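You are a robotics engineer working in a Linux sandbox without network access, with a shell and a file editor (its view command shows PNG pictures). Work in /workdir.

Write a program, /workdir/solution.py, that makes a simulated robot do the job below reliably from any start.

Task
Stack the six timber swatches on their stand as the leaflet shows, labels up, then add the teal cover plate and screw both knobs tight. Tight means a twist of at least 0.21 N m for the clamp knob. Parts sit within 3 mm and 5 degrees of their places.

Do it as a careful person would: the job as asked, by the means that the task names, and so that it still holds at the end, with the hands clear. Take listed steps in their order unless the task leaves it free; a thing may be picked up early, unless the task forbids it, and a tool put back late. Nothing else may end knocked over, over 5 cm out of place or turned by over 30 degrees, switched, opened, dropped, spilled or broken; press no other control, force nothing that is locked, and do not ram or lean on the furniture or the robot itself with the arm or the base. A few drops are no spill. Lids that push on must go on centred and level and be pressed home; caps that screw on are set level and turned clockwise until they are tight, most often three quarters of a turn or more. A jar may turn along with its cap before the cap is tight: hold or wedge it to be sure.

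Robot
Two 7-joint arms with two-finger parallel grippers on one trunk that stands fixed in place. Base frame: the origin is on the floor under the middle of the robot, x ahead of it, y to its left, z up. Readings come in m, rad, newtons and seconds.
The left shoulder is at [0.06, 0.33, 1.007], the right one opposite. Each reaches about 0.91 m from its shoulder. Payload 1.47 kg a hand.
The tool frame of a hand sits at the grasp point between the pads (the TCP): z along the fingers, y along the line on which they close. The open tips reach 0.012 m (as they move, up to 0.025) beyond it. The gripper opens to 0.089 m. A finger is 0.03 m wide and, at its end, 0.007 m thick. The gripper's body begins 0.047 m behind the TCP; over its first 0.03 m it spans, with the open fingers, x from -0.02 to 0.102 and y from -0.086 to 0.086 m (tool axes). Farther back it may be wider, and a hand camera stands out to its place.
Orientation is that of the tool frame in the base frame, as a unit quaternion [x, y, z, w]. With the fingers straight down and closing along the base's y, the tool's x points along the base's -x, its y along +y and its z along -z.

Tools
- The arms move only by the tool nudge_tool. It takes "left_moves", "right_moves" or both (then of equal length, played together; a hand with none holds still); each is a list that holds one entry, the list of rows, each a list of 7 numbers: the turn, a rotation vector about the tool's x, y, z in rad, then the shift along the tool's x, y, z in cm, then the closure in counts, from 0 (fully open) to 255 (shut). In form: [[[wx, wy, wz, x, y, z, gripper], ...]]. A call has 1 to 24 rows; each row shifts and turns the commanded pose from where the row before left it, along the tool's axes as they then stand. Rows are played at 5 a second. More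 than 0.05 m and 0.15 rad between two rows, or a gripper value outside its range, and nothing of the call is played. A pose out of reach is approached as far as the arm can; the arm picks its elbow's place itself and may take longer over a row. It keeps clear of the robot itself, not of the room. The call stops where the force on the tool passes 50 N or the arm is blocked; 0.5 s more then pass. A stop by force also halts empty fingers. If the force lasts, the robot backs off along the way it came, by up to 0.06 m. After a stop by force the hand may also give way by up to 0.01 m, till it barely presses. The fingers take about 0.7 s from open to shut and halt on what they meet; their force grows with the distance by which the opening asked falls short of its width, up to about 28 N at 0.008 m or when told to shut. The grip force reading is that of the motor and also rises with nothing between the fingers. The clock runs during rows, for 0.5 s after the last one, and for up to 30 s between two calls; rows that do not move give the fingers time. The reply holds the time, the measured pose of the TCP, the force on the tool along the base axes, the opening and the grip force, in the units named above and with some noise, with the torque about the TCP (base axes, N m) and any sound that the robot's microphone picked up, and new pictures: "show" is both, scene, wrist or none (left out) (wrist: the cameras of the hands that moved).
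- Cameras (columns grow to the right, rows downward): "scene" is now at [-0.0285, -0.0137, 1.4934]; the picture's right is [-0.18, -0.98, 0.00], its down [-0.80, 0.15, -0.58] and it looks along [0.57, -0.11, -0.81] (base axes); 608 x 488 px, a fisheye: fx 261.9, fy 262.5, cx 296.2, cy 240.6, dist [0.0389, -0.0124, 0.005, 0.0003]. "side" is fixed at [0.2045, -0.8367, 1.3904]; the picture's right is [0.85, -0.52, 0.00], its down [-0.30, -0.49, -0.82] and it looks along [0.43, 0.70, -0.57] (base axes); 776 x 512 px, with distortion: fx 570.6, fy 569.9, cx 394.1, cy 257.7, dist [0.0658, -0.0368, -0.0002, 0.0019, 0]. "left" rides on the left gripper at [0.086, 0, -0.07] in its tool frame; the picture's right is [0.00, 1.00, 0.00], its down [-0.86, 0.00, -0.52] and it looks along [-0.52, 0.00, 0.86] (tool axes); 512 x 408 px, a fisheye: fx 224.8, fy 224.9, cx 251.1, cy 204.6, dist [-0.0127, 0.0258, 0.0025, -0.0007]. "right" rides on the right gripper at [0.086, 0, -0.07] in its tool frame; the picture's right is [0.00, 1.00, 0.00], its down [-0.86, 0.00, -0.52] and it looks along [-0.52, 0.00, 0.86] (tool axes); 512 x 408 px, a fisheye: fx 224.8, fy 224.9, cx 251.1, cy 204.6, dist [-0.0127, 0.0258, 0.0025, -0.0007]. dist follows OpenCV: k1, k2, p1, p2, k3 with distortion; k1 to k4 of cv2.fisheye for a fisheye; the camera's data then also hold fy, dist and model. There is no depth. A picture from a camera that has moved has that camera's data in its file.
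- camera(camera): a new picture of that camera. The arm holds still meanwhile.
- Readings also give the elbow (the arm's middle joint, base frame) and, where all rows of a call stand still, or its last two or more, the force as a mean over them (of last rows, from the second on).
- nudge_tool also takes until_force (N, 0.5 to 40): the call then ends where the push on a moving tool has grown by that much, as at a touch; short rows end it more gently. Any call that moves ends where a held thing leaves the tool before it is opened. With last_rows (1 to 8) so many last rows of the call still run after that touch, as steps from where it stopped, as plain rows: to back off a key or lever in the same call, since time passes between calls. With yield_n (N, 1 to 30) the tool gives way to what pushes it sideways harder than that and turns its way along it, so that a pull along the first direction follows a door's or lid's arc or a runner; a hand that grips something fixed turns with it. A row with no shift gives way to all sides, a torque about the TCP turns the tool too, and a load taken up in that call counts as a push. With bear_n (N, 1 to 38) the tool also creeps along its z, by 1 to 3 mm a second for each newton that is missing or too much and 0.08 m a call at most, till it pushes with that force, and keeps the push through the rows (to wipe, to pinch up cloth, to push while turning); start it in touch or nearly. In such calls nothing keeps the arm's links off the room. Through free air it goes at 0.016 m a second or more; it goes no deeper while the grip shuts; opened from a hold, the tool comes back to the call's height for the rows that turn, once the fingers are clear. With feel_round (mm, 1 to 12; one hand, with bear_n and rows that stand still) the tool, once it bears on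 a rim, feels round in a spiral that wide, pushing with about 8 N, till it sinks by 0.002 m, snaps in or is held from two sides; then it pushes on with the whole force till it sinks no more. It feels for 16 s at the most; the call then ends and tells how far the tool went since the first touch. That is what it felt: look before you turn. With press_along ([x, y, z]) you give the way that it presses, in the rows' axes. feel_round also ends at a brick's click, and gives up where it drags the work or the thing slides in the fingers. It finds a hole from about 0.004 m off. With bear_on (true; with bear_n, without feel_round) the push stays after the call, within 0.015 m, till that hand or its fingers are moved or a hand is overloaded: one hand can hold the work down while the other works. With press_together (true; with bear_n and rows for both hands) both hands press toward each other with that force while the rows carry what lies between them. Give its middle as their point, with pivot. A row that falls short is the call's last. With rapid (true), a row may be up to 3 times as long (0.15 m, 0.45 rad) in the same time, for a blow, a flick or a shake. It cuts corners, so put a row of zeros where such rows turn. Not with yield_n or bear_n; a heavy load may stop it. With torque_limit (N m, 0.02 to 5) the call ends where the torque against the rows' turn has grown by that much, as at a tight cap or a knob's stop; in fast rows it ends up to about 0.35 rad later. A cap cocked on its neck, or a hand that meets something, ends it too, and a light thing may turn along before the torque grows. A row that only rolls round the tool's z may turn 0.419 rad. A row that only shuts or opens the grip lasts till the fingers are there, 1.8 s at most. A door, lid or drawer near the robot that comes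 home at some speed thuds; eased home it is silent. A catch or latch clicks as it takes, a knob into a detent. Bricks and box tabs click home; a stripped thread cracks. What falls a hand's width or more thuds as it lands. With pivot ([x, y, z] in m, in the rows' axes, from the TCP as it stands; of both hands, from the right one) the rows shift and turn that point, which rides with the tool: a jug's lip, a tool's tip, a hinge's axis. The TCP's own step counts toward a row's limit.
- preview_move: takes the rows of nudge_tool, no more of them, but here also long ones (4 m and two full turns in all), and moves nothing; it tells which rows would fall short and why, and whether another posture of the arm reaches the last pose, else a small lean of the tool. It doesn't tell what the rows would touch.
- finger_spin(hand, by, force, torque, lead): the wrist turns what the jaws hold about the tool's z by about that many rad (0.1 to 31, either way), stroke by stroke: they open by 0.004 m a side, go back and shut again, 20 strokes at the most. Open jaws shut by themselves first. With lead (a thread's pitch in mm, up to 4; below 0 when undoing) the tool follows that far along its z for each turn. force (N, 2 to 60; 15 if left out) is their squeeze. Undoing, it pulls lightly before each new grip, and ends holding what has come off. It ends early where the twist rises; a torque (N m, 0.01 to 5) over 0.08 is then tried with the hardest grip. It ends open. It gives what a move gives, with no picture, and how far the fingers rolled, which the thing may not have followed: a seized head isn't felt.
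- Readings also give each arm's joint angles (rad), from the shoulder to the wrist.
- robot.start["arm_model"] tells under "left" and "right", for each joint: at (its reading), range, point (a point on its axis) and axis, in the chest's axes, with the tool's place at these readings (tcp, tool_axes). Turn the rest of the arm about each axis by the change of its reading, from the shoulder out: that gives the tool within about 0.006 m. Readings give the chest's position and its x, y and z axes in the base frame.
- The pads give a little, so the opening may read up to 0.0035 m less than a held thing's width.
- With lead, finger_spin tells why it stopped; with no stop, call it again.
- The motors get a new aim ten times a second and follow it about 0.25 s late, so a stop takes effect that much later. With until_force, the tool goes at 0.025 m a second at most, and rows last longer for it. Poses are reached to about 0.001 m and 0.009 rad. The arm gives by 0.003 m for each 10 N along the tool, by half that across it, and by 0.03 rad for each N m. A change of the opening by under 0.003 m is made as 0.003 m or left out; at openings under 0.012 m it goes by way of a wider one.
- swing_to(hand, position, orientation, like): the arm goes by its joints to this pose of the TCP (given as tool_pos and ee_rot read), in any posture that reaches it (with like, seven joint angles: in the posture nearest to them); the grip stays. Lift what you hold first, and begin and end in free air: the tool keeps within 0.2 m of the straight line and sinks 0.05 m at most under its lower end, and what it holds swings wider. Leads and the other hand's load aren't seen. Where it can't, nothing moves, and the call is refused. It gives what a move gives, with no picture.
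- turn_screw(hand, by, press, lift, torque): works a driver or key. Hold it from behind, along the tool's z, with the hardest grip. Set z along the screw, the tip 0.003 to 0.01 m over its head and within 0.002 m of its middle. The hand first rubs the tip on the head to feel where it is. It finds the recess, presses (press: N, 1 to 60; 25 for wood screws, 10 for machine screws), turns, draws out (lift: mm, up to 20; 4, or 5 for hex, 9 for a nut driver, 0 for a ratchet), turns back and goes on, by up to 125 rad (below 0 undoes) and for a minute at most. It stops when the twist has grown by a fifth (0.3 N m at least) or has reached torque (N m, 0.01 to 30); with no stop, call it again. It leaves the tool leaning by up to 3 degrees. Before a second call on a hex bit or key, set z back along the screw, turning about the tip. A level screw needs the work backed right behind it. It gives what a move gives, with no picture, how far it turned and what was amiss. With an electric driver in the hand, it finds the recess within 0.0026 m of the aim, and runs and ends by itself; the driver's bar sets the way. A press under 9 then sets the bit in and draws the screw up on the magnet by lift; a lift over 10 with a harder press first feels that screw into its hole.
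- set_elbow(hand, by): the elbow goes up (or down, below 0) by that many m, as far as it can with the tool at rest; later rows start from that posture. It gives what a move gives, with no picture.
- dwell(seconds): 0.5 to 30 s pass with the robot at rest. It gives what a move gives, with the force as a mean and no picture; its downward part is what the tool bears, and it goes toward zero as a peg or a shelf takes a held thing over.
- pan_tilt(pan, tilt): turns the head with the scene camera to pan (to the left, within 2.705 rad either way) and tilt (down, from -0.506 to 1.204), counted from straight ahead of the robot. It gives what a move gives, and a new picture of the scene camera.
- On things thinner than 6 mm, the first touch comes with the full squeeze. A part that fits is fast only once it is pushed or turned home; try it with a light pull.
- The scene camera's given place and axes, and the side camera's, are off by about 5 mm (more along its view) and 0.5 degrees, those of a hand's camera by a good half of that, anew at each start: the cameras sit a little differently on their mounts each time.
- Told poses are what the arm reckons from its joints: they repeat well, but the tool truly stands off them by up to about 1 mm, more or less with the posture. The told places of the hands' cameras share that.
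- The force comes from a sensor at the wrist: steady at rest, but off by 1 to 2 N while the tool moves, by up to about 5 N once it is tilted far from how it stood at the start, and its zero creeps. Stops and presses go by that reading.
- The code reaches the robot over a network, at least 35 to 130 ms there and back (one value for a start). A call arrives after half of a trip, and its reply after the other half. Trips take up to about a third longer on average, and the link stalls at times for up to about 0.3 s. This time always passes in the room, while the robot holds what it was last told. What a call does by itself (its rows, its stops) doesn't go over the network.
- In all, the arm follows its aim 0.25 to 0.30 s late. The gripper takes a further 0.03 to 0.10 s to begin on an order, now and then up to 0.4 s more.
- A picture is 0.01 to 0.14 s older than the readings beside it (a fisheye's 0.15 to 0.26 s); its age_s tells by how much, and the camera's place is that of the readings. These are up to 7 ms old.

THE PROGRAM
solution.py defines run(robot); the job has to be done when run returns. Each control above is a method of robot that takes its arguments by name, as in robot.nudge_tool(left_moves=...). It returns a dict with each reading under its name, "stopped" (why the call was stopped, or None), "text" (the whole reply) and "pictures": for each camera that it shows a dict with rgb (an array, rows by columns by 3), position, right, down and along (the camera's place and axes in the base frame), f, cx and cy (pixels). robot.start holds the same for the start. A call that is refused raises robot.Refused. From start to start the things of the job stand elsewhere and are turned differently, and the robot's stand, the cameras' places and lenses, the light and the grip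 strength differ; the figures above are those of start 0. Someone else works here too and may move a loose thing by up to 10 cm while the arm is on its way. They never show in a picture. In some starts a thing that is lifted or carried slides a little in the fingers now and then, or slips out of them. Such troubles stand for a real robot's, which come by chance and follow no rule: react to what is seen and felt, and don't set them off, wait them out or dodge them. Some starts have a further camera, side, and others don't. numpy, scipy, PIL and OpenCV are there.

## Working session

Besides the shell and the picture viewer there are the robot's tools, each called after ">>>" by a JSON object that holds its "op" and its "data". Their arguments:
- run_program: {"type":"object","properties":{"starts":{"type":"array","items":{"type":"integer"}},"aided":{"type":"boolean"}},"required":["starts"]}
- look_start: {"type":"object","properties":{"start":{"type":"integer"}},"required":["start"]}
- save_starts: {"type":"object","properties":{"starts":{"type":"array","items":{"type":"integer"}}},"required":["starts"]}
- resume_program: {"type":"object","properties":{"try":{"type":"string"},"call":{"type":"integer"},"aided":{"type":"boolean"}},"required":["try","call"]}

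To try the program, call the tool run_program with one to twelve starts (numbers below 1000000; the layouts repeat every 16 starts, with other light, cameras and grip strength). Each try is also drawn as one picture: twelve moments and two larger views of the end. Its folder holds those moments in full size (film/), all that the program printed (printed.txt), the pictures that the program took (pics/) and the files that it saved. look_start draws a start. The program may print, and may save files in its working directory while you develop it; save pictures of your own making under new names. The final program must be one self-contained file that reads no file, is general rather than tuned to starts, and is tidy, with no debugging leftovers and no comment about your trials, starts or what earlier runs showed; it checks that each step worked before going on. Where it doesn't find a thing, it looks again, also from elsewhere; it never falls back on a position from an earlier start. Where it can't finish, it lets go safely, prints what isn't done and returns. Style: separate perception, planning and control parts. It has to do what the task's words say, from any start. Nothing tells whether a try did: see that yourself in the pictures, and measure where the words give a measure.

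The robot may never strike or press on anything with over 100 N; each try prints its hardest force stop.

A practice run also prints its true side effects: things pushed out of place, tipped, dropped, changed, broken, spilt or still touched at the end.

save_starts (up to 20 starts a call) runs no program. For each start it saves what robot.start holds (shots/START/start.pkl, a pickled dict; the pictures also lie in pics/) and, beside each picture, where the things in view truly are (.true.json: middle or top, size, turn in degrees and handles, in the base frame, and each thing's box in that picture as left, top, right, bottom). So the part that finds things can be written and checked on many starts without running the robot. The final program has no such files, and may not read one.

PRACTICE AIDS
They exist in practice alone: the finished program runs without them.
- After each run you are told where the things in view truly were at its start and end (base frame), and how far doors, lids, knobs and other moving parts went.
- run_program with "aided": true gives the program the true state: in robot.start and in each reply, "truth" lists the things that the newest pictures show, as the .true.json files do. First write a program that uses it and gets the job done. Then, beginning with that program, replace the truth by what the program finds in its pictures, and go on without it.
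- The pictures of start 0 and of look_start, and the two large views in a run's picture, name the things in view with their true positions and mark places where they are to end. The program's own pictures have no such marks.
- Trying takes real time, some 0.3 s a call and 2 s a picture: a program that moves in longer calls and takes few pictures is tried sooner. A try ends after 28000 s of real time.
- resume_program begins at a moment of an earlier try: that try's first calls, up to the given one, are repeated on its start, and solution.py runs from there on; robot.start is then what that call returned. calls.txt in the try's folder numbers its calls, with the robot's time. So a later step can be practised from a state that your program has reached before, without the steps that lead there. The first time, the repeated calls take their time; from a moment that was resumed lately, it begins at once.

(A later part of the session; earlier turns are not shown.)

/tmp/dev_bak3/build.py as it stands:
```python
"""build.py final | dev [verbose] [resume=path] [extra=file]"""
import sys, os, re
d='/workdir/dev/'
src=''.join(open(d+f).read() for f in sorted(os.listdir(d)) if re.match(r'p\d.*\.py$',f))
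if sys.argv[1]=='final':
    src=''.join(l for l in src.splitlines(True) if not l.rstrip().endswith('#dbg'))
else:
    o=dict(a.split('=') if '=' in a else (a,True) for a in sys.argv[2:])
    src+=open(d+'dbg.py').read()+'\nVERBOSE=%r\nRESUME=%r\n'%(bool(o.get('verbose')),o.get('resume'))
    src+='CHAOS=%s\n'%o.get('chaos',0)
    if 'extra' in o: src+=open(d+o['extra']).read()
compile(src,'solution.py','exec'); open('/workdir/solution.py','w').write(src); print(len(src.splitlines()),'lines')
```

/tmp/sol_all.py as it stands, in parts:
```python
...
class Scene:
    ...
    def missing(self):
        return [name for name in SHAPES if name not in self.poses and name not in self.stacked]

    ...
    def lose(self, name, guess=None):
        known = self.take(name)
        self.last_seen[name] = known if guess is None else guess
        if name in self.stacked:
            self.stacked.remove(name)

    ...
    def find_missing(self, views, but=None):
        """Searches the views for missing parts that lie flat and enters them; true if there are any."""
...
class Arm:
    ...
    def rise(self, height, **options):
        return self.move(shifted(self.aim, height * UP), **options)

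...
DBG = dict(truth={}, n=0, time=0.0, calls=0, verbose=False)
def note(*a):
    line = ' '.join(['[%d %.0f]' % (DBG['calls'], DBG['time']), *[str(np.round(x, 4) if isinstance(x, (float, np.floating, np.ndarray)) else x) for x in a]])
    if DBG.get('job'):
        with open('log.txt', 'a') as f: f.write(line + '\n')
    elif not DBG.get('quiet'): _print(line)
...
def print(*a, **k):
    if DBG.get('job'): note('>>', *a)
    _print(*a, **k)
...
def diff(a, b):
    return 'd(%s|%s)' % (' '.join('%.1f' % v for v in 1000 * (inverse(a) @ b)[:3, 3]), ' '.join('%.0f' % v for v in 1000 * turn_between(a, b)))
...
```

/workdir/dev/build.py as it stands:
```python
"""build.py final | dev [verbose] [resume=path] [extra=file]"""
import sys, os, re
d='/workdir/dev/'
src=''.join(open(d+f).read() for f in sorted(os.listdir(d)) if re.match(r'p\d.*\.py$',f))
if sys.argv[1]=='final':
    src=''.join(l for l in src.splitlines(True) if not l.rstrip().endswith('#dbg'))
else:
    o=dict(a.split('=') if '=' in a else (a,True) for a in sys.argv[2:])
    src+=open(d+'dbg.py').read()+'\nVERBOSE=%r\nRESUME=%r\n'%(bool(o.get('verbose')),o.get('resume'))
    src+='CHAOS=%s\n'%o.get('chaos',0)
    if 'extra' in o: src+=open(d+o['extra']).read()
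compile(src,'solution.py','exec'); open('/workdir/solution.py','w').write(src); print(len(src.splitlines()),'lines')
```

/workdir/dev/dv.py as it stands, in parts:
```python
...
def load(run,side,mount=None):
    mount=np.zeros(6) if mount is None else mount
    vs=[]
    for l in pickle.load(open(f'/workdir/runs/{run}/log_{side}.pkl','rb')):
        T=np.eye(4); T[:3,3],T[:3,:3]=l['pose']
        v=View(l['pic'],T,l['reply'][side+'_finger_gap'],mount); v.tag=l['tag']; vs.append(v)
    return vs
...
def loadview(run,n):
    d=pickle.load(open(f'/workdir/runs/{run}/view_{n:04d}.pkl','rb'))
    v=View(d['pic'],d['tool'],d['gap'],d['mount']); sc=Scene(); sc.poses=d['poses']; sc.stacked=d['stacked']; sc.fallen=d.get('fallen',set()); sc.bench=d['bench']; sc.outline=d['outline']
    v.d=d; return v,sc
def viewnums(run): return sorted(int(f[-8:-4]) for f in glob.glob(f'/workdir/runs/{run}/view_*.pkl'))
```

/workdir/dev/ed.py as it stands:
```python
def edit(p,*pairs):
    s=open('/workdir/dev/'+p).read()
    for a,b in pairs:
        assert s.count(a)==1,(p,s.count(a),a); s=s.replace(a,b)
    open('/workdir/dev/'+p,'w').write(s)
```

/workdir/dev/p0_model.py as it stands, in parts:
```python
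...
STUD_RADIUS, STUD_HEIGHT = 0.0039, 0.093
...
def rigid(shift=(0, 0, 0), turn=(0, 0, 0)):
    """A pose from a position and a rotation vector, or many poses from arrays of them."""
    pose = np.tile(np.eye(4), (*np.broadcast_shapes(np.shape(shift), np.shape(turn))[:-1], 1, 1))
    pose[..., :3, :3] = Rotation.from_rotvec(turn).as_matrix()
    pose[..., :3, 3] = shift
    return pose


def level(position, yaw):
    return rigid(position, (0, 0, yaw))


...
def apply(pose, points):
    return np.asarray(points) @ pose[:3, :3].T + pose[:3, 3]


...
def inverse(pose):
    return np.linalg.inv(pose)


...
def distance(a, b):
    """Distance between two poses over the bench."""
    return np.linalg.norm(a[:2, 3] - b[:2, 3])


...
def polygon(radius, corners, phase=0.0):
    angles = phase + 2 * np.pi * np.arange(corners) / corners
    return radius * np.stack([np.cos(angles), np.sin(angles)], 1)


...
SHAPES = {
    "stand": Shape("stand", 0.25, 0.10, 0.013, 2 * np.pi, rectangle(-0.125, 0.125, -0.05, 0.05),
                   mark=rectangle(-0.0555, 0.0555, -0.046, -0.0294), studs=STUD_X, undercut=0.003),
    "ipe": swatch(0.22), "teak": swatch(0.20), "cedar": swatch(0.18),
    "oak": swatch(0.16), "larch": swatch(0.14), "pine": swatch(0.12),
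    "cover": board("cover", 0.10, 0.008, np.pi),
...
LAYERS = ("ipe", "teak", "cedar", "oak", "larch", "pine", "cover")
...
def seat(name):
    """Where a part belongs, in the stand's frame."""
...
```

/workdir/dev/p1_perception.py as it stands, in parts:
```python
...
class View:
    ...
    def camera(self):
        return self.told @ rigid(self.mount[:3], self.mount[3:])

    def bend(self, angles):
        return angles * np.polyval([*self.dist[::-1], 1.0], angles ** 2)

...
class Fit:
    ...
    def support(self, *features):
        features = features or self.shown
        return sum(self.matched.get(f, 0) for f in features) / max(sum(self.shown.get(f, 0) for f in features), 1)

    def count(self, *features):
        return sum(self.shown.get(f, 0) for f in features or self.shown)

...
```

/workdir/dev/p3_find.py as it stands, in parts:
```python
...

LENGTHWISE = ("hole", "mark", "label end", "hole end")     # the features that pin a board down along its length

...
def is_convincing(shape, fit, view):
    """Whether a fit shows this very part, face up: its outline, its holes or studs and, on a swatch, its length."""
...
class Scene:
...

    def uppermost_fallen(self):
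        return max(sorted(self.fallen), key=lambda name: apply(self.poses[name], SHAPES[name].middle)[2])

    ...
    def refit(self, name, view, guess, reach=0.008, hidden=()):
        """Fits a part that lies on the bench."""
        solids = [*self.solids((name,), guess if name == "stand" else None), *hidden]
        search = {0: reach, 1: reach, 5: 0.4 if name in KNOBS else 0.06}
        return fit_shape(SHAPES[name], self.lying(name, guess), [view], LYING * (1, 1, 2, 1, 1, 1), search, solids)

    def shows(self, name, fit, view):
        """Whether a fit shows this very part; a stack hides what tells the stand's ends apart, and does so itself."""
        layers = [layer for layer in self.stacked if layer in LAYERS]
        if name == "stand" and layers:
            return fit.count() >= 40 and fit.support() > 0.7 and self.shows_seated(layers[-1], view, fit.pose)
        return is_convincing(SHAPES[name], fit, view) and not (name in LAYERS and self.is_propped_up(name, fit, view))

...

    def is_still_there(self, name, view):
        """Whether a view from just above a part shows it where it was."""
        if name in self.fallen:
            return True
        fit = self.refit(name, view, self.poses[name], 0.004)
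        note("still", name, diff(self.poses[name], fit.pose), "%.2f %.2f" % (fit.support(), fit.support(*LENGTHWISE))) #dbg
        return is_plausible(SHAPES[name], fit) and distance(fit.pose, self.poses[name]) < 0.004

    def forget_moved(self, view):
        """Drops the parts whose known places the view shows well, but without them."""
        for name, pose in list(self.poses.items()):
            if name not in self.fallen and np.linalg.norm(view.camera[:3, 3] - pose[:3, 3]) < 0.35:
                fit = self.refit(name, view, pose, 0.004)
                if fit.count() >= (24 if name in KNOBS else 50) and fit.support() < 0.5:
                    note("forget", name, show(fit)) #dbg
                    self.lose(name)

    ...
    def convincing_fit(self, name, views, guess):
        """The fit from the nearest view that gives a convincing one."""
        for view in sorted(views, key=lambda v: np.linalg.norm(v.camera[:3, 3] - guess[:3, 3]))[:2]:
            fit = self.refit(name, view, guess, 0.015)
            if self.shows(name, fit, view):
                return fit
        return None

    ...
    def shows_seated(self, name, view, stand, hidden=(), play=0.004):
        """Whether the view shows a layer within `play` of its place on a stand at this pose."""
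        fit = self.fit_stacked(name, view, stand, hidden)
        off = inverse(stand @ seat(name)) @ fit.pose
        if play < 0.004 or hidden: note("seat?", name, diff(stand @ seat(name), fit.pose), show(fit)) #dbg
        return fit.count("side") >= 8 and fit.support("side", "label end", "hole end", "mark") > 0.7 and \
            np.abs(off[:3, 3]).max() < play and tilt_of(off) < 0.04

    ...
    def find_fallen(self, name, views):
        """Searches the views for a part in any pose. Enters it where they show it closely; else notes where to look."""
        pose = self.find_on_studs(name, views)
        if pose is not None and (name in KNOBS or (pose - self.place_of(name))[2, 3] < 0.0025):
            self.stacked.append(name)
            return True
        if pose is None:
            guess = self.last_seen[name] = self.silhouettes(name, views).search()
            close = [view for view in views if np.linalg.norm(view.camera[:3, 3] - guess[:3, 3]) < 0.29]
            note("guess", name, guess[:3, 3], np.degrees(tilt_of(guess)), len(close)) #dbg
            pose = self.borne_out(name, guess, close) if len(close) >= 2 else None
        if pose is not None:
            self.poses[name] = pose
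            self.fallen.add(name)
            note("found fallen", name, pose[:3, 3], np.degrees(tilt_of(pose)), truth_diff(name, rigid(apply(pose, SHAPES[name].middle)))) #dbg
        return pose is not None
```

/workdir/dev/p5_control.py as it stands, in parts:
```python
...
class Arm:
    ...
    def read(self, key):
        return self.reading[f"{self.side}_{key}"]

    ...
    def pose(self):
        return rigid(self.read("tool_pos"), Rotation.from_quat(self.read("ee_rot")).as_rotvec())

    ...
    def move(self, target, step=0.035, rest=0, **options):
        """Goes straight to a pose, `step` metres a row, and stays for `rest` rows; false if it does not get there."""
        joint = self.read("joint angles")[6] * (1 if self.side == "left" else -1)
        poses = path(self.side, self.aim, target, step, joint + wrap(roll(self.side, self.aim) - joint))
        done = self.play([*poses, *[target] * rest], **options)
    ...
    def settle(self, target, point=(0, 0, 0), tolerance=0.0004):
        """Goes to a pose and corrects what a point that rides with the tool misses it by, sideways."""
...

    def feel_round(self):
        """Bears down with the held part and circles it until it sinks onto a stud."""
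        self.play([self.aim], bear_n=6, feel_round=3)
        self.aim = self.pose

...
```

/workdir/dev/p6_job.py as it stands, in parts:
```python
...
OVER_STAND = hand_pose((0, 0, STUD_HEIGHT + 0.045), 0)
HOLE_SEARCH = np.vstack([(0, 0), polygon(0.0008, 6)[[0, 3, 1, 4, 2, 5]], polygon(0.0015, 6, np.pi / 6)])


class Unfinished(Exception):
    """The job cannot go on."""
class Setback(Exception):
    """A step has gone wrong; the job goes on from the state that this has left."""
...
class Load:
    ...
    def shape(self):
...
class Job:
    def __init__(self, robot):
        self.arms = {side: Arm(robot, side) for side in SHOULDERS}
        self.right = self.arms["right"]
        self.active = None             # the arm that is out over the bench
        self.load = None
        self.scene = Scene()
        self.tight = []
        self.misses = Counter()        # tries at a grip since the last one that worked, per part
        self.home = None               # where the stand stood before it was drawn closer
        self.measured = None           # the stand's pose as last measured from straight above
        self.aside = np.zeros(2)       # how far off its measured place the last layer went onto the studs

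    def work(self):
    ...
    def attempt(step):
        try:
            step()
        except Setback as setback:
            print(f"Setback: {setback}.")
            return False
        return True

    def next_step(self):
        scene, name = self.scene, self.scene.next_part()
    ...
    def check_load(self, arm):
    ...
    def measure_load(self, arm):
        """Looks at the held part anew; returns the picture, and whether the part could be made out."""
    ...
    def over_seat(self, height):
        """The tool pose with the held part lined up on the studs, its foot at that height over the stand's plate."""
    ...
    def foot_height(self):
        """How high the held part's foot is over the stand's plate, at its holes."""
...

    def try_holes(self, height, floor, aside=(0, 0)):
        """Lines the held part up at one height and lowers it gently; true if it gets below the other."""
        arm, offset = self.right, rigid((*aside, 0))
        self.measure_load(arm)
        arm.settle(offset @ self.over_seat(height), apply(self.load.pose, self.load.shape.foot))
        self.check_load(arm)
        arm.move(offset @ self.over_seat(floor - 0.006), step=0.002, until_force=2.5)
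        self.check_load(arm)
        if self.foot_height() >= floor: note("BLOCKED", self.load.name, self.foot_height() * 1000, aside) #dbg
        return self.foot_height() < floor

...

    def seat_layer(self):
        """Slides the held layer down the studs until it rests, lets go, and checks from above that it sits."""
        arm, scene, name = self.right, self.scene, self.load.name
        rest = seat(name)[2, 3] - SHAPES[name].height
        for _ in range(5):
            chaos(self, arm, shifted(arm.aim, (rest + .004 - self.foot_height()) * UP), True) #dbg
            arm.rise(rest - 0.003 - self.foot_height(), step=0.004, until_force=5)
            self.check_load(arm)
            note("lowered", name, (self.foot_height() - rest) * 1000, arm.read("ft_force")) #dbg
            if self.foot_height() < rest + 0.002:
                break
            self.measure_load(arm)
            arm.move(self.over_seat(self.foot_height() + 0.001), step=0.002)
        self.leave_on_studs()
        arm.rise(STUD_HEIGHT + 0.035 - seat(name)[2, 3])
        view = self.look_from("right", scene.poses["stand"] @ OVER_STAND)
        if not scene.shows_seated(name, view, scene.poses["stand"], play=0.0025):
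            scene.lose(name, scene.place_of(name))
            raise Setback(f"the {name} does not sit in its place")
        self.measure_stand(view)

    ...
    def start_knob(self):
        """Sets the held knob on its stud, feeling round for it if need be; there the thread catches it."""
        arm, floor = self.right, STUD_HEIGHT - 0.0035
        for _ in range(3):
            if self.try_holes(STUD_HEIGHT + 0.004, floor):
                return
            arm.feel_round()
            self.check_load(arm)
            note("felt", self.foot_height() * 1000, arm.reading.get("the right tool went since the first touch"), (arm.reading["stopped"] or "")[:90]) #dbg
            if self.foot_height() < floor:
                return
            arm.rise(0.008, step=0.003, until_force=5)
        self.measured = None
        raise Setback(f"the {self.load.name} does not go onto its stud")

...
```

```bash
cd /workdir/dev; P='X |>>|seat\?|confirm stand|on studs|forget|guess|fallen|held' W=260 ./L 024_start207 82 | cut -c1-250 | grep -v "held.*d(-\?0\.[0-9] -\?0\.[0-9] -\?0\.[0-9]|-\?0 -\?[0-5] -\?0)"
```

```text
[95 170] held ipe d(-0.1 -0.0 -0.3|0 -8 0) 0.99 0.98 hole:32/1.00 labelE:10/0.90 mark:11/1.00 side:51/1.00
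[99 177] X ipe aside [1.1 0. ] force 3 wide 2 direct True
[103 184] X ipe aside [-0.1417  1.0908] force 6 wide 2 direct False
[104 197] X  felt 90.8 -> 10.5 dt 13 at [-0.011   1.4724] F [0.0, -0.2, -1.8] 
[111 211] X ipe aside [-1.0635 -0.2811] force 4 wide 3 direct False
[112 220] X  felt 92.4 -> 18.9 dt 9 at [0.3044 0.3004] F [0.0, 0.0, -1.8] 
[119 233] X ipe aside [ 0.8316 -2.0368] force 4 wide 3 direct False
[120 243] X  felt 93.6 -> 16.2 dt 10 at [0.3217 0.3901] F [-0.3, 0.3, -1.9] 
[127 258] X ipe aside [0. 0.] force 4 wide 2 direct True
[133 268] seat? ipe d(0.4 -1.3 0.9|0 -1 3) hole:32/0.62 holeE:10/0.82 mark:11/1.00 side:88/0.83
[133 268] confirm stand d(-0.3 -0.2 0.1|-0 0 0) holeE:8/1.00 labelE:20/1.00 mark:28/0.39 side:100/1.00 stud:52/0.79 T(-1.1 -1.0 -0.5)
[143 285] held teak d(-0.0 0.0 0.5|-0 -8 0) 0.98 0.98 hole:27/0.96 labelE:10/1.00 mark:11/1.00 side:38/0.97
[167 319] held teak d(1.6 0.0 2.7|-0 -34 0) 0.67 0.60 hole:32/0.59 mark:11/0.64 side:44/0.73
[167 319] seat? ipe d(0.1 0.3 -1.1|-2 1 -2) hole:16/0.81 mark:11/1.00 side:62/0.94
[169 321] held teak d(-1.1 0.0 -2.9|0 28 -0) 0.99 0.98 hole:32/1.00 labelE:10/0.90 mark:11/1.00 side:46/1.00
[173 329] X teak aside [0.6838 0.8617] force 3 wide 2 direct True
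[177 337] X teak aside [-0.9426  0.5671] force 6 wide 2 direct False
[178 359] X  felt 77.4 -> 11.1 dt 22 at [-0.7523  0.6547] F [0.7, -2.6, 4.3] 
[180 365] held teak d(0.0 0.0 1.1|0 -4 0) 0.99 0.98 hole:32/1.00 labelE:1/0.00 mark:11/1.00 side:44/1.00
[184 371] X teak aside [-0.4409 -1.0078] force 4 wide 3 direct False
[185 383] X  felt 86.7 -> 11.5 dt 12 at [0.1426 1.5832] F [-0.8, 0.3, 2.9] 
[187 389] held teak d(-0.0 0.0 0.1|0 15 0) 0.99 1.00 hole:32/1.00 labelE:10/1.00 mark:11/1.00 side:42/0.98
[191 395] X teak aside [ 2.1124 -0.6147] force 4 wide 3 direct False
[192 407] X  felt 93.2 -> 12.4 dt 12 at [1.1659 0.7467] F [-0.7, 0.3, -1.3] 
[194 413] held teak d(0.2 -0.0 0.4|-0 6 -0) 1.00 1.00 hole:32/1.00 labelE:10/1.00 mark:11/1.00 side:43/1.00
[197 419] X teak aside [0. 0.] force 4 wide 2 direct False
[198 432] X  felt 80.6 -> 12.6 dt 13 at [-0.4834  0.0442] F [0.0, 2.6, 1.8] 
[204 440] seat? teak d(0.5 -1.3 -0.3|-0 2 -4) hole:32/0.62 holeE:10/0.90 mark:11/1.00 side:80/0.99
[204 440] confirm stand d(0.1 -0.3 -0.1|-0 0 3) holeE:7/1.00 labelE:20/1.00 mark:6/0.50 side:100/1.00 stud:44/0.93 T(-0.2 -1.3 -0.3)
[238 491] seat? teak d(0.0 -0.3 -0.9|-0 0 -2) hole:16/0.69 mark:11/1.00 side:65/0.97
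[245 503] X cedar aside [-0.2499  1.0712] force 3 wide 2 direct True
[251 513] X cedar aside [-1.0301 -0.3859] force 6 wide 2 direct False
[252 537] X  felt 91.9 -> 22.9 dt 25 at [-0.0199  0.6439] F [6.0, 1.5, -1.5] 
[254 543] held cedar d(-1.6 0.0 1.3|0 -15 -0) 0.98 1.00 hole:32/1.00 labelE:20/1.00 mark:11/1.00 side:37/0.95
[259 551] X cedar aside [ 0.5154 -0.9718] force 4 wide 3 direct False
[260 562] X  felt 93.5 -> 82.5 dt 12 at [-3.6978 -0.3213] F [0.3, -0.4, 0.1] stopped in row 1 (right hand): it sank and bears again, or is held from two sides; the commanded pose is now the measured one
[261 567] X  felt 82.5 -> 76.8 dt 4 at [-3.6999 -0.4177] F [0.4, 0.5, -0.9] stopped in row 1 (right hand): it sank and bears again, or is held from two sides; the commanded pose is now the measured one
[262 584] X  felt 76.8 -> 69.2 dt 17 at [-3.7027 -1.0129] F [-0.6, 0.2, -1.6] stopped in row 1 (right hand): it sank and bears again, or is held from two sides; the commanded pose is now the measured one
[264 587] held cedar d(-0.2 0.0 1.3|0 19 0) 0.97 0.95 hole:32/1.00 labelE:20/0.84 mark:11/1.00 side:34/1.00
[267 592] X cedar aside [1.7946 1.2726] force 4 wide 3 direct False
[268 609] X  felt 93.4 -> 93.4 dt 17 at [5.8955 0.6336] F [-1.0, 0.6, 1.8] 
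[269 626] X  felt 93.4 -> 93.2 dt 17 at [8.6954 0.6337] F [-1.8, -0.2, 3.1] 
[270 643] X  felt 93.2 -> 93.2 dt 17 at [10.8954  1.0337] F [-2.2, 0.4, 3.4] 
[272 645] held cedar d(-0.4 0.0 0.3|-0 7 0) 1.00 1.00 hole:29/1.00 labelE:20/0.99 mark:11/1.00 side:34/1.00
[275 650] X cedar aside [-0.  0.] force 4 wide 2 direct False
[276 668] X  felt 93.1 -> 93.0 dt 17 at [-0.8515 -1.789 ] F [-0.2, -0.8, 2.4] 
[277 679] X  felt 93.0 -> 25.9 dt 11 at [-3.276   2.3534] F [-1.4, -0.2, 1.4] 
[283 685] seat? cedar d(2.3 -3.4 1.6|-0 3 9) hole:32/0.34 holeE:10/0.90 mark:11/0.82 side:72/0.40
[283 685] >> Setback: the cedar does not sit in its place.
[289 700] on studs? cedar d(-0.2 0.7 24.1|84 38 22) hole:96/0.24 holeE:30/0.38 mark:33/0.50 side:231/0.72
[289 700] guess cedar [ 0.658  -0.1019  0.7711] 71.5568 3
[289 700] fallen fit cedar d(-2.3 5.9 10.9|205 16 -179) hole:32/0.39 holeE:40/0.53 labelE:12/0.33 side:242/0.56
[295 720] on studs? cedar d(0.3 -0.8 0.5|-7 7 -18) hole:96/0.18 holeE:30/0.83 mark:33/0.85 side:216/0.30
[295 720] guess cedar [ 0.6591 -0.0987  0.7658] 82.2001 3
[295 720] fallen fit cedar d(4.6 3.5 6.0|-32 475 3088) holeE:20/0.35 labelE:6/0.00 side:216/0.67
[302 741] on studs? cedar d(-1.6 -2.3 -1.6|37 -21 -12) hole:96/0.39 holeE:30/0.34 mark:33/0.73 side:144/0.47
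[302 741] guess cedar [ 0.6582 -0.0991  0.7977] 89.1701 1
[312 767] on studs? cedar d(0.4 -0.1 40.6|-71 50 19) hole:96/0.31 holeE:28/0.29 mark:33/0.54 side:184/0.44
[312 767] guess cedar [ 0.6586 -0.0965  0.7657] 81.7991 3
[312 767] fallen fit cedar d(-7.3 3.0 4.3|-356 -24 -15) holeE:6/0.01 labelE:11/0.55 side:216/0.70
[318 785] on studs? cedar d(-0.2 -4.7 0.4|-52 -6 33) hole:64/0.75 holeE:19/0.53 labelE:2/0.00 mark:33/0.97 side:91/1.00
[318 785] guess cedar [ 0.6721 -0.0972  0.7658] 88.1609 2
[318 785] fallen fit cedar d(5.5 0.7 -0.1|-33 -18 -11) holeE:16/0.86 labelE:4/0.75 side:144/0.59
[324 805] on studs? cedar d(-0.5 -0.2 27.7|9 151 6) hole:96/0.32 holeE:29/0.28 mark:33/0.51 side:180/0.42
[324 805] guess cedar [ 0.6575 -0.0965  0.7664] 77.3058 3
[324 805] fallen fit cedar d(-6.2 -0.4 -9.2|-484 -24 -13) holeE:6/0.33 labelE:9/0.22 side:216/0.61
[330 823] on studs? cedar d(-0.8 0.0 33.0|-37 -67 13) hole:96/0.36 holeE:30/0.34 mark:30/0.74 side:164/0.35
[330 823] guess cedar [ 0.6597 -0.0979  0.7655] 86.3594 3
[330 823] fallen fit cedar d(3.4 -1.0 -9.9|-32 689 -3055) holeE:6/0.50 labelE:9/0.33 side:195/0.66
[336 844] on studs? cedar d(0.5 0.2 41.5|-68 62 18) hole:96/0.28 holeE:27/0.33 mark:33/0.56 side:205/0.40
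[336 844] guess cedar [ 0.6595 -0.1013  0.7655] 82.1273 3
[336 844] fallen fit cedar d(-2.8 2.9 4.2|-359 -23 -21) holeE:6/0.13 labelE:11/0.55 side:216/0.68
[342 862] on studs? cedar d(-0.6 -1.8 -7.6|-38 39 62) mark:11/0.82 side:13/0.92
[342 862] guess cedar [ 0.6658 -0.0736  0.7663] 81.5412 0
[348 882] on studs? cedar d(1.7 -0.4 26.9|32 126 10) hole:96/0.26 holeE:20/0.01 mark:31/0.76 side:177/0.33
[348 882] guess cedar [ 0.6584 -0.0997  0.7701] 77.8546 3
[348 882] fallen fit cedar d(6.9 6.5 1.7|27 -17 -3126) holeE:23/0.48 labelE:1/0.00 side:216/0.50
[355 904] on studs? cedar d(-1.8 -0.8 7.1|-72 -59 -33) hole:64/0.47 holeE:12/0.83 mark:11/0.91 side:158/0.41
[355 904] guess cedar [ 0.6604 -0.1061  0.7764] 79.0827 1
[362 928] on studs? cedar d(0.4 -0.2 33.6|-46 -77 7) hole:96/0.33 holeE:30/0.27 labelE:10/0.10 mark:33/0.54 side:216/0.34
[362 928] guess cedar [ 0.6585 -0.0965  0.7656] 81.5032 3
[362 928] fallen fit cedar d(2.1 2.3 4.9|-41 541 3081) holeE:20/0.40 labelE:6/0.00 side:216/0.67
[369 950] on studs? cedar d(-17.6 5.1 25.4|-22 -4 24) hole:16/0.59 holeE:20/0.62 side:13/1.00
[369 950] guess cedar [ 0.6573 -0.0558  0.801 ] 65.6955 0
[379 976] on studs? cedar d(-0.2 -0.1 13.7|29 159 -25) hole:96/0.31 holeE:40/0.28 mark:29/0.62 side:174/0.39
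[379 976] guess cedar [ 0.6575 -0.0953  0.766 ] 79.5082 3
[379 976] fallen fit cedar d(-0.9 3.4 0.2|-508 -20 -24) holeE:6/0.00 labelE:14/0.29 side:216/0.69
[379 976] >> Stopping: the cedar is nowhere to be seen.
[380 988] >> Not done: the cedar is not on the stand; the oak is not on the stand; the larch is not on the stand; the pine is not on the stand; the cover is not on the stand; the first knob is not on the stand; the second knob is not on the stand.
```

```bash
cd /workdir/dev; python - <<'E'
from ed import edit
s=open('p6_job.py').read()
a=s.index('    def try_holes('); b=s.index('    def seat_layer(')
s=s[:a]+'''    def try_holes(self, floor):
        """Lines the held part up over the studs and lowers it gently; true if its foot gets below that height."""
        arm = self.right
        self.measure_load(arm)
        arm.settle(self.over_seat(STUD_HEIGHT + 0.004), apply(self.load.pose, self.load.shape.foot))
        self.check_load(arm)
        arm.move(self.over_seat(floor - 0.006), step=0.002, until_force=2.5)
        self.check_load(arm)
        if self.foot_height() >= floor: note("BLOCKED", self.load.name, self.foot_height() * 1000) #dbg
        return self.foot_height() < floor

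    def feel_for_holes(self, floor, force, width):
        """Circles the held part where it has caught; true if its foot sinks below that height."""
        self.right.feel_round(force, width)
        self.check_load(self.right)
        note("felt", width, self.foot_height() * 1000, 1000 * (self.right.pose - self.over_seat(self.foot_height()))[:2, 3], self.right.read("ft_force"), (self.right.reading["stopped"] or "")[:90]) #dbg
        return self.foot_height() < floor

    def thread(self):
        """Gets the held layer over the stud tips and past the shoulders below them; wide circles would drag the stand."""
        name = self.load.name
        floor = max(STUD_HEIGHT - 0.017, seat(name)[2, 3] - SHAPES[name].height + 0.003)
        if self.try_holes(floor):
            return
        for width in (0.001, 0.001, 0.002):
            if self.feel_for_holes(floor, 4, 0.002 if self.foot_height() > STUD_HEIGHT - 0.002 else width):
                return
        self.measured = None
        raise Setback(f"the {name} does not go onto the studs")

'''+s[b:]
open('p6_job.py','w').write(s)
edit('p6_job.py',
('''HOLE_SEARCH = np.vstack([(0, 0), polygon(0.0008, 6)[[0, 3, 1, 4, 2, 5]], polygon(0.0015, 6, np.pi / 6)])
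''',''),
('''        self.aside = np.zeros(2)       # how far off its measured place the last layer went onto the studs
''',''),
('''            if self.try_holes(STUD_HEIGHT + 0.004, floor):
                return
            arm.feel_round()
            self.check_load(arm)
            note("felt", self.foot_height() * 1000, arm.reading.get("the right tool went since the first touch"), (arm.reading["stopped"] or "")[:90]) #dbg
            if self.foot_height() < floor:
                return
''','''            if self.try_holes(floor) or self.feel_for_holes(floor, 6, 0.003):
                return
'''),
('''        if not scene.shows_seated(name, view, scene.poses["stand"], play=0.0025):''',
 '''        scene.track_stand([view])
        if not scene.shows_seated(name, view, scene.poses["stand"], play=0.0025):'''),
('''                return True
        if any(scene.find_fallen(''','''                return True
        scene.track_stand(views)
        if any(scene.find_fallen('''),
)
edit('p5_control.py',
('''    def feel_round(self):''','''    def feel_round(self, force, width):'''),
('''bear_n=6, feel_round=3)''','''bear_n=force, feel_round=1000 * width)'''))
edit('p3_find.py',
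('''        layers = [layer for layer in self.stacked if layer in LAYERS]
        if name == "stand" and layers:
            return fit.count() >= 40 and fit.support() > 0.7 and self.shows_seated(layers[-1], view, fit.pose)
        return is_convincing(''','''        if name == "stand" and fit.count() >= 40 and fit.support() > 0.7 and \\
                any(self.shows_seated(top, view, fit.pose) for top in self.possible_tops()):
            return True
        if name == "stand" and self.stacked:
            return False
        return is_convincing('''),
('''    def uppermost_fallen(self):''','''    def possible_tops(self):
        """The top layer of the stack, and the next one too if nobody knows where that is."""
        stacked = [layer for layer in LAYERS if layer in self.stacked]
        return stacked[-1:] + [layer for layer in LAYERS[len(stacked):][:1] if layer not in self.poses]

    def uppermost_fallen(self):'''),
('''    def is_still_there(self, name, view):''','''    def track_stand(self, views):
        """Follows a small shift of the stand by its outline alone, whatever may be on it."""
        stand = self.poses.get("stand")
        fits = [self.refit("stand", view, stand, 0.012) for view in views if stand is not None and view.range_to(stand) < 0.3]
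        fits = [fit for fit in fits if fit.count("side") >= 50 and fit.count(*ENDS) >= 12 and
                min(fit.support("side"), fit.support(*ENDS)) > 0.8]
        if fits:
            self.poses["stand"] = max(fits, key=Fit.merit).pose
        note("track", stand is not None and diff(stand, self.poses["stand"]), len(fits)) #dbg

    def is_still_there(self, name, view):'''),
('''LENGTHWISE = ("hole", "mark", "label end", "hole end")     # the features that pin a board down along its length''',
 '''ENDS = ("label end", "hole end")
LENGTHWISE = ("hole", "mark", *ENDS)       # the features that pin a board down along its length'''),
('''np.linalg.norm(view.camera[:3, 3] - pose[:3, 3]) < 0.35''','''view.range_to(pose) < 0.35'''),
('''key=lambda v: np.linalg.norm(v.camera[:3, 3] - guess[:3, 3]))''','''key=lambda view: view.range_to(guess))'''),
('''np.linalg.norm(view.camera[:3, 3] - guess[:3, 3]) < 0.29''','''view.range_to(guess) < 0.29'''),
('''fit.support("side", "label end", "hole end", "mark")''','''fit.support("side", "mark", *ENDS)'''),
)
edit('p1_perception.py',
('''    def bend(self, angles):''','''    def range_to(self, pose):
        return np.linalg.norm(self.camera[:3, 3] - pose[:3, 3])

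    def bend(self, angles):'''))
E
cat dv.py; sed -n 1,30p t25.py
```

```text
import pickle, json, glob, sys, os
src=''.join(open(f'/workdir/dev/{f}').read() for f in sorted(os.listdir('/workdir/dev')) if f[0]=='p' and f[1].isdigit() and f.endswith('.py'))
src+=open('/workdir/dev/dbg.py').read()
open('/tmp/sol_all.py','w').write(src)
exec(compile(src,'/tmp/sol_all.py','exec'))
np.set_printoptions(precision=4, suppress=True, linewidth=200)
def truth(i):
    th={}
    for f in glob.glob(f'/workdir/shots/{i%16}/pics/*.true.json'):
        for t in json.load(open(f))['things']: th[(t['name'],tuple(t['centre']))]=t
    out={}; k=0
    for key in sorted(th):
        t=th[key]; n=t['name'].split()[0]
        if n=='swatch': n='stand'
        if n=='clamp': n=KNOBS[k]; k+=1
        out[n]=level([*t['centre'][:2],.74+SHAPES[n].height],np.radians(t['yaw']))
    return out
def load(run,side,mount=None):
    mount=np.zeros(6) if mount is None else mount
    vs=[]
    for l in pickle.load(open(f'/workdir/runs/{run}/log_{side}.pkl','rb')):
        T=np.eye(4); T[:3,3],T[:3,:3]=l['pose']
        v=View(l['pic'],T,l['reply'][side+'_finger_gap'],mount); v.tag=l['tag']; vs.append(v)
    return vs
def overlay(v,things,k=2,solids=(),mask=False):
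    im=cv2.resize(v.rgb[...,::-1].astype(np.uint8),None,fx=k,fy=k,interpolation=cv2.INTER_CUBIC)
    for n,T in things.items():
        e=visible_edges(SHAPES[n],T,v,solids)
        for q in e.pixels(T): cv2.circle(im,tuple(np.round(((q+.5)*k-.5)*16).astype(int)),16,(0,0,255),-1,cv2.LINE_AA,4)
    if mask:
        a=np.stack(np.meshgrid(np.linspace(-1.3,1.3,130),np.linspace(-1,1,100)),-1).reshape(-1,2); r=np.linalg.norm(a,axis=1,keepdims=True)
        X=apply(v.camera,np.hstack([a/r*np.sin(r),np.cos(r)])*.3)
        for q in v.project(X[~v.sees(X,solids)]): cv2.circle(im,tuple(np.round(q*k).astype(int)),1,(0,255,0),-1)
    return im
def tile(ims,n,path='/tmp/a.png'):
    ims=list(ims); ims+=[np.zeros_like(ims[0])]*(-len(ims)%n)
    cv2.imwrite(path,np.vstack([np.hstack(ims[i:i+n]) for i in range(0,len(ims),n)]))

def loadview(run,n):
    d=pickle.load(open(f'/workdir/runs/{run}/view_{n:04d}.pkl','rb'))
    v=View(d['pic'],d['tool'],d['gap'],d['mount']); sc=Scene(); sc.poses=d['poses']; sc.stacked=d['stacked']; sc.fallen=d.get('fallen',set()); sc.bench=d['bench']; sc.outline=d['outline']
    v.d=d; return v,sc
def viewnums(run): return sorted(int(f[-8:-4]) for f in glob.glob(f'/workdir/runs/{run}/view_*.pkl'))
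from dv import *
import re,time
# replay every find_fallen of boards in the chaos runs
def cases():
    for run in sys.argv[1:]:
        nums=viewnums(run)
        for l in open(f'/workdir/runs/{run}/log.txt'):
            m=re.match(r'\[(\d+) \d+\] guess (\w+) \[.*\] \S+ (\d)',l)
            if m and int(m[3])>=2 and int(m[1])<480:
                n=int(m[1]); yield run,n,m[2],[k for k in nums if k<=n][-3:]
DBG['quiet']=True
for run,n,name,ks in cases():
    vs=[loadview(run,k) for k in ks]; sc=vs[-1][1]; vs=[v for v,_ in vs]; t0=time.time()
    g=sc.silhouettes(name,vs).search(); t1=time.time()
    f=fit_fallen(SHAPES[name],g,vs,sc.solids((name,)))
    tr=[t for v in vs for t in v.d['truth'] if t['name'].startswith(name)][0]
    print(run,n,name,'guess tilt %.0f'%np.degrees(tilt_of(g)),'fit %.0f'%np.degrees(tilt_of(f.pose)),'true',tr['tilt'],(1000*(apply(f.pose,SHAPES[name].middle)-tr['centre'])).round(1),show(f),'t %.1f %.1f'%(t1-t0,time.time()-t1),flush=True)
```

```bash
cd /workdir/dev; cat > t28.py <<'E'
from dv import *
import re
run='024_start207'
v,sc=loadview(run,283); sc.track_stand([v]); print(sc.shows_seated('cedar',v,sc.poses['stand'],play=.0025))
ks=[k for k in viewnums(run) if k<=289][-3:]
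vs=[loadview(run,k) for k in ks]; sc=vs[-1][1]; vs=[v for v,_ in vs]
sc.track_stand(vs); print(sc.find_fallen('cedar',vs), sc.stacked)
sc=loadview(run,ks[-1])[1]; sc.lose('stand'); print(sc.missing(), [sc.find_missing([v]) for v in vs], sc.missing())
DBG['quiet']=True
n=bad=0
for run in sorted(os.listdir('/workdir/runs')):
    if int(run[:3])<21: continue
    L=open(f'/workdir/runs/{run}/log.txt').read().splitlines()
    for a,b in zip(L,L[1:]):
        m=re.match(r'\[(\d+) \d+\] seat\? (\w+)',a)
        if m and 'confirm stand' in b:
            v,sc=loadview(run,int(m[1])); s0=sc.poses['stand']
            sc.poses['stand']=s1=s0@level((*np.random.uniform(-.006,.006,2),0),np.random.uniform(-.04,.04))
            sc.track_stand([v]); ok=sc.shows_seated(m[2],v,sc.poses['stand'],play=.0025); n+=1
            if not ok or distance(s0,sc.poses['stand'])>.001: bad+=1; print(run,m[1],m[2],ok,sc.poses['stand'] is s1,diff(s0,sc.poses['stand']))
print(n,bad)
E
time python t28.py
```

```text
[0 0] track d(-0.7 -3.8 -0.0|-0 0 34) 1
[0 0] seat? cedar d(0.4 -0.5 -0.4|-0 0 -0) hole:32/0.62 holeE:10/0.90 mark:11/1.00 side:72/0.99
True
[0 0] track d(-0.6 -3.7 -0.1|1 1 34) 2
[0 0] on studs? cedar d(0.8 -0.1 0.5|23 -1 -1) hole:96/0.79 holeE:30/0.93 mark:33/0.97 side:180/0.81
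True ['ipe', 'teak', 'cedar']
[0 0] found stand [ 0.6909 -0.1208  0.7523] 
['stand', 'cedar'] [False, True, False] ['cedar']
113 0
real	0m12.080s
user	0m20.861s
sys	0m0.780s
```

```bash
cd /workdir/dev; cat > x10.py <<'E'

_th = Job.thread
def thread_test(self):
    arm = self.right
    rng = DBG.setdefault('rng2', np.random.default_rng(1))
    for i in range(2):
        true = self.scene.poses['stand']
        a, r, y = rng.uniform(0, 6.28), rng.uniform(0.0005, 0.0016), rng.uniform(-.012, .012)
        mid = rigid((-0.062, 0, 0))
        note('X', self.load.name, 1000 * r * np.cos(a), 1000 * r * np.sin(a), y)
        self.scene.poses['stand'] = true @ mid @ level((r * np.cos(a), r * np.sin(a), 0), y) @ inverse(mid)
        try:
            _th(self)
        finally:
            self.scene.poses['stand'] = true
        if i < 1:
            arm.rise(STUD_HEIGHT + 0.01 - self.foot_height(), step=0.004)
Job.thread = thread_test
_ns = Job.next_step
def ns(self):
    if 'cover' in self.scene.stacked: raise Unfinished('test over')
    _ns(self)
Job.next_step = ns
E
python build.py dev extra=x10.py
```

```text
2155 lines
```

>>> {"op": "run_program", "data": {"starts": [207,203,200], "aided": true}}

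```text
start 207: the program ran to its end; ended at 760 s after 400 calls; force stops 0; side effects: none; picture: runs/025_start207/film.png
truly, at the start (base frame, m): swatch stand middle [0.761, -0.128, 0.793], turned -96.0 degrees; ipe swatch middle [0.666, -0.398, 0.746], turned -7.0 degrees; teak swatch middle [0.68, 0.085, 0.746], turned -6.0 degrees; cedar swatch middle [0.747, -0.53, 0.746], turned 0.0 degrees; oak swatch middle [0.708, 0.289, 0.746], turned -3.0 degrees; larch swatch middle [0.653, 0.163, 0.746], turned 0.0 degrees; pine swatch middle [0.711, -0.298, 0.746], turned -1.0 degrees; cover plate middle [0.572, -0.108, 0.744], turned -88.0 degrees; clamp knob middle [0.642, -0.13, 0.748], turned -62.0 degrees; clamp knob middle [0.648, -0.215, 0.748], turned -78.0 degrees
truly, at the end (base frame, m): swatch stand middle [0.696, -0.121, 0.793], turned -81.0 degrees; ipe swatch middle [0.695, -0.119, 0.759], turned -81.0 degrees; teak swatch middle [0.695, -0.109, 0.771], turned -80.0 degrees; cedar swatch middle [0.693, -0.1, 0.783], turned -80.0 degrees; oak swatch middle [0.691, -0.089, 0.795], turned -80.0 degrees; larch swatch middle [0.689, -0.08, 0.807], turned -80.0 degrees; pine swatch middle [0.688, -0.07, 0.819], turned -81.0 degrees; cover plate middle [0.686, -0.06, 0.829], turned -80.0 degrees; clamp knob middle [0.583, -0.212, 0.748], turned -63.0 degrees; clamp knob middle [0.609, -0.288, 0.748], turned -79.0 degrees
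Stopping: test over.
Not done: the first knob is not on the stand; the second knob is not on the stand.

start 203: the program ran to its end; ended at 751 s after 400 calls; force stops 0; side effects: none; picture: runs/025_start203/film.png
truly, at the start (base frame, m): swatch stand middle [0.787, -0.127, 0.793], turned -88.0 degrees; ipe swatch middle [0.745, -0.395, 0.746], turned 1.0 degrees; teak swatch middle [0.722, 0.065, 0.746], turned 2.0 degrees; cedar swatch middle [0.709, -0.488, 0.746], turned 4.0 degrees; oak swatch middle [0.752, 0.282, 0.746], turned 19.0 degrees; larch swatch middle [0.666, 0.175, 0.746], turned 6.0 degrees; pine swatch middle [0.725, -0.315, 0.746], turned 3.0 degrees; cover plate middle [0.677, -0.062, 0.744], turned -84.0 degrees; clamp knob middle [0.603, -0.156, 0.748], turned -91.0 degrees; clamp knob middle [0.652, -0.231, 0.748], turned -62.0 degrees
truly, at the end (base frame, m): swatch stand middle [0.71, -0.118, 0.793], turned -70.0 degrees; ipe swatch middle [0.709, -0.117, 0.759], turned -70.0 degrees; teak swatch middle [0.707, -0.107, 0.771], turned -70.0 degrees; cedar swatch middle [0.703, -0.098, 0.783], turned -70.0 degrees; oak swatch middle [0.7, -0.089, 0.795], turned -69.0 degrees; larch swatch middle [0.697, -0.079, 0.807], turned -69.0 degrees; pine swatch middle [0.693, -0.068, 0.819], turned -69.0 degrees; cover plate middle [0.69, -0.06, 0.829], turned 110.0 degrees; clamp knob middle [0.603, -0.156, 0.748], turned -91.0 degrees; clamp knob middle [0.621, -0.276, 0.748], turned -64.0 degrees
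Setback: the teak slipped out of the fingers.
Stopping: test over.
Not done: the first knob is not on the stand; the second knob is not on the stand.

start 200: the program ran to its end; ended at 745 s after 370 calls; force stops 0; side effects: none; picture: runs/025_start200/film.png
truly, at the start (base frame, m): swatch stand middle [0.733, -0.104, 0.793], turned -90.0 degrees; ipe swatch middle [0.72, -0.383, 0.746], turned -1.0 degrees; teak swatch middle [0.67, 0.096, 0.746], turned -7.0 degrees; cedar swatch middle [0.633, -0.494, 0.746], turned -3.0 degrees; oak swatch middle [0.783, 0.277, 0.746], turned 8.0 degrees; larch swatch middle [0.729, 0.175, 0.746], turned -2.0 degrees; pine swatch middle [0.644, -0.295, 0.746], turned -1.0 degrees; cover plate middle [0.605, -0.045, 0.744], turned -83.0 degrees; clamp knob middle [0.604, -0.137, 0.748], turned -118.0 degrees; clamp knob middle [0.565, -0.201, 0.748], turned -99.0 degrees
truly, at the end (base frame, m): swatch stand middle [0.693, -0.119, 0.793], turned -83.0 degrees; ipe swatch middle [0.693, -0.116, 0.759], turned -83.0 degrees; teak swatch middle [0.693, -0.108, 0.771], turned -81.0 degrees; cedar swatch middle [0.691, -0.097, 0.783], turned -83.0 degrees; oak swatch middle [0.688, -0.087, 0.795], turned -83.0 degrees; larch swatch middle [0.688, -0.078, 0.807], turned -83.0 degrees; pine swatch middle [0.687, -0.068, 0.819], turned -83.0 degrees; cover plate middle [0.686, -0.058, 0.829], turned -83.0 degrees; clamp knob middle [0.604, -0.137, 0.748], turned -118.0 degrees; clamp knob middle [0.565, -0.201, 0.748], turned -99.0 degrees
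Stopping: test over.
Not done: the first knob is not on the stand; the second knob is not on the stand.
```

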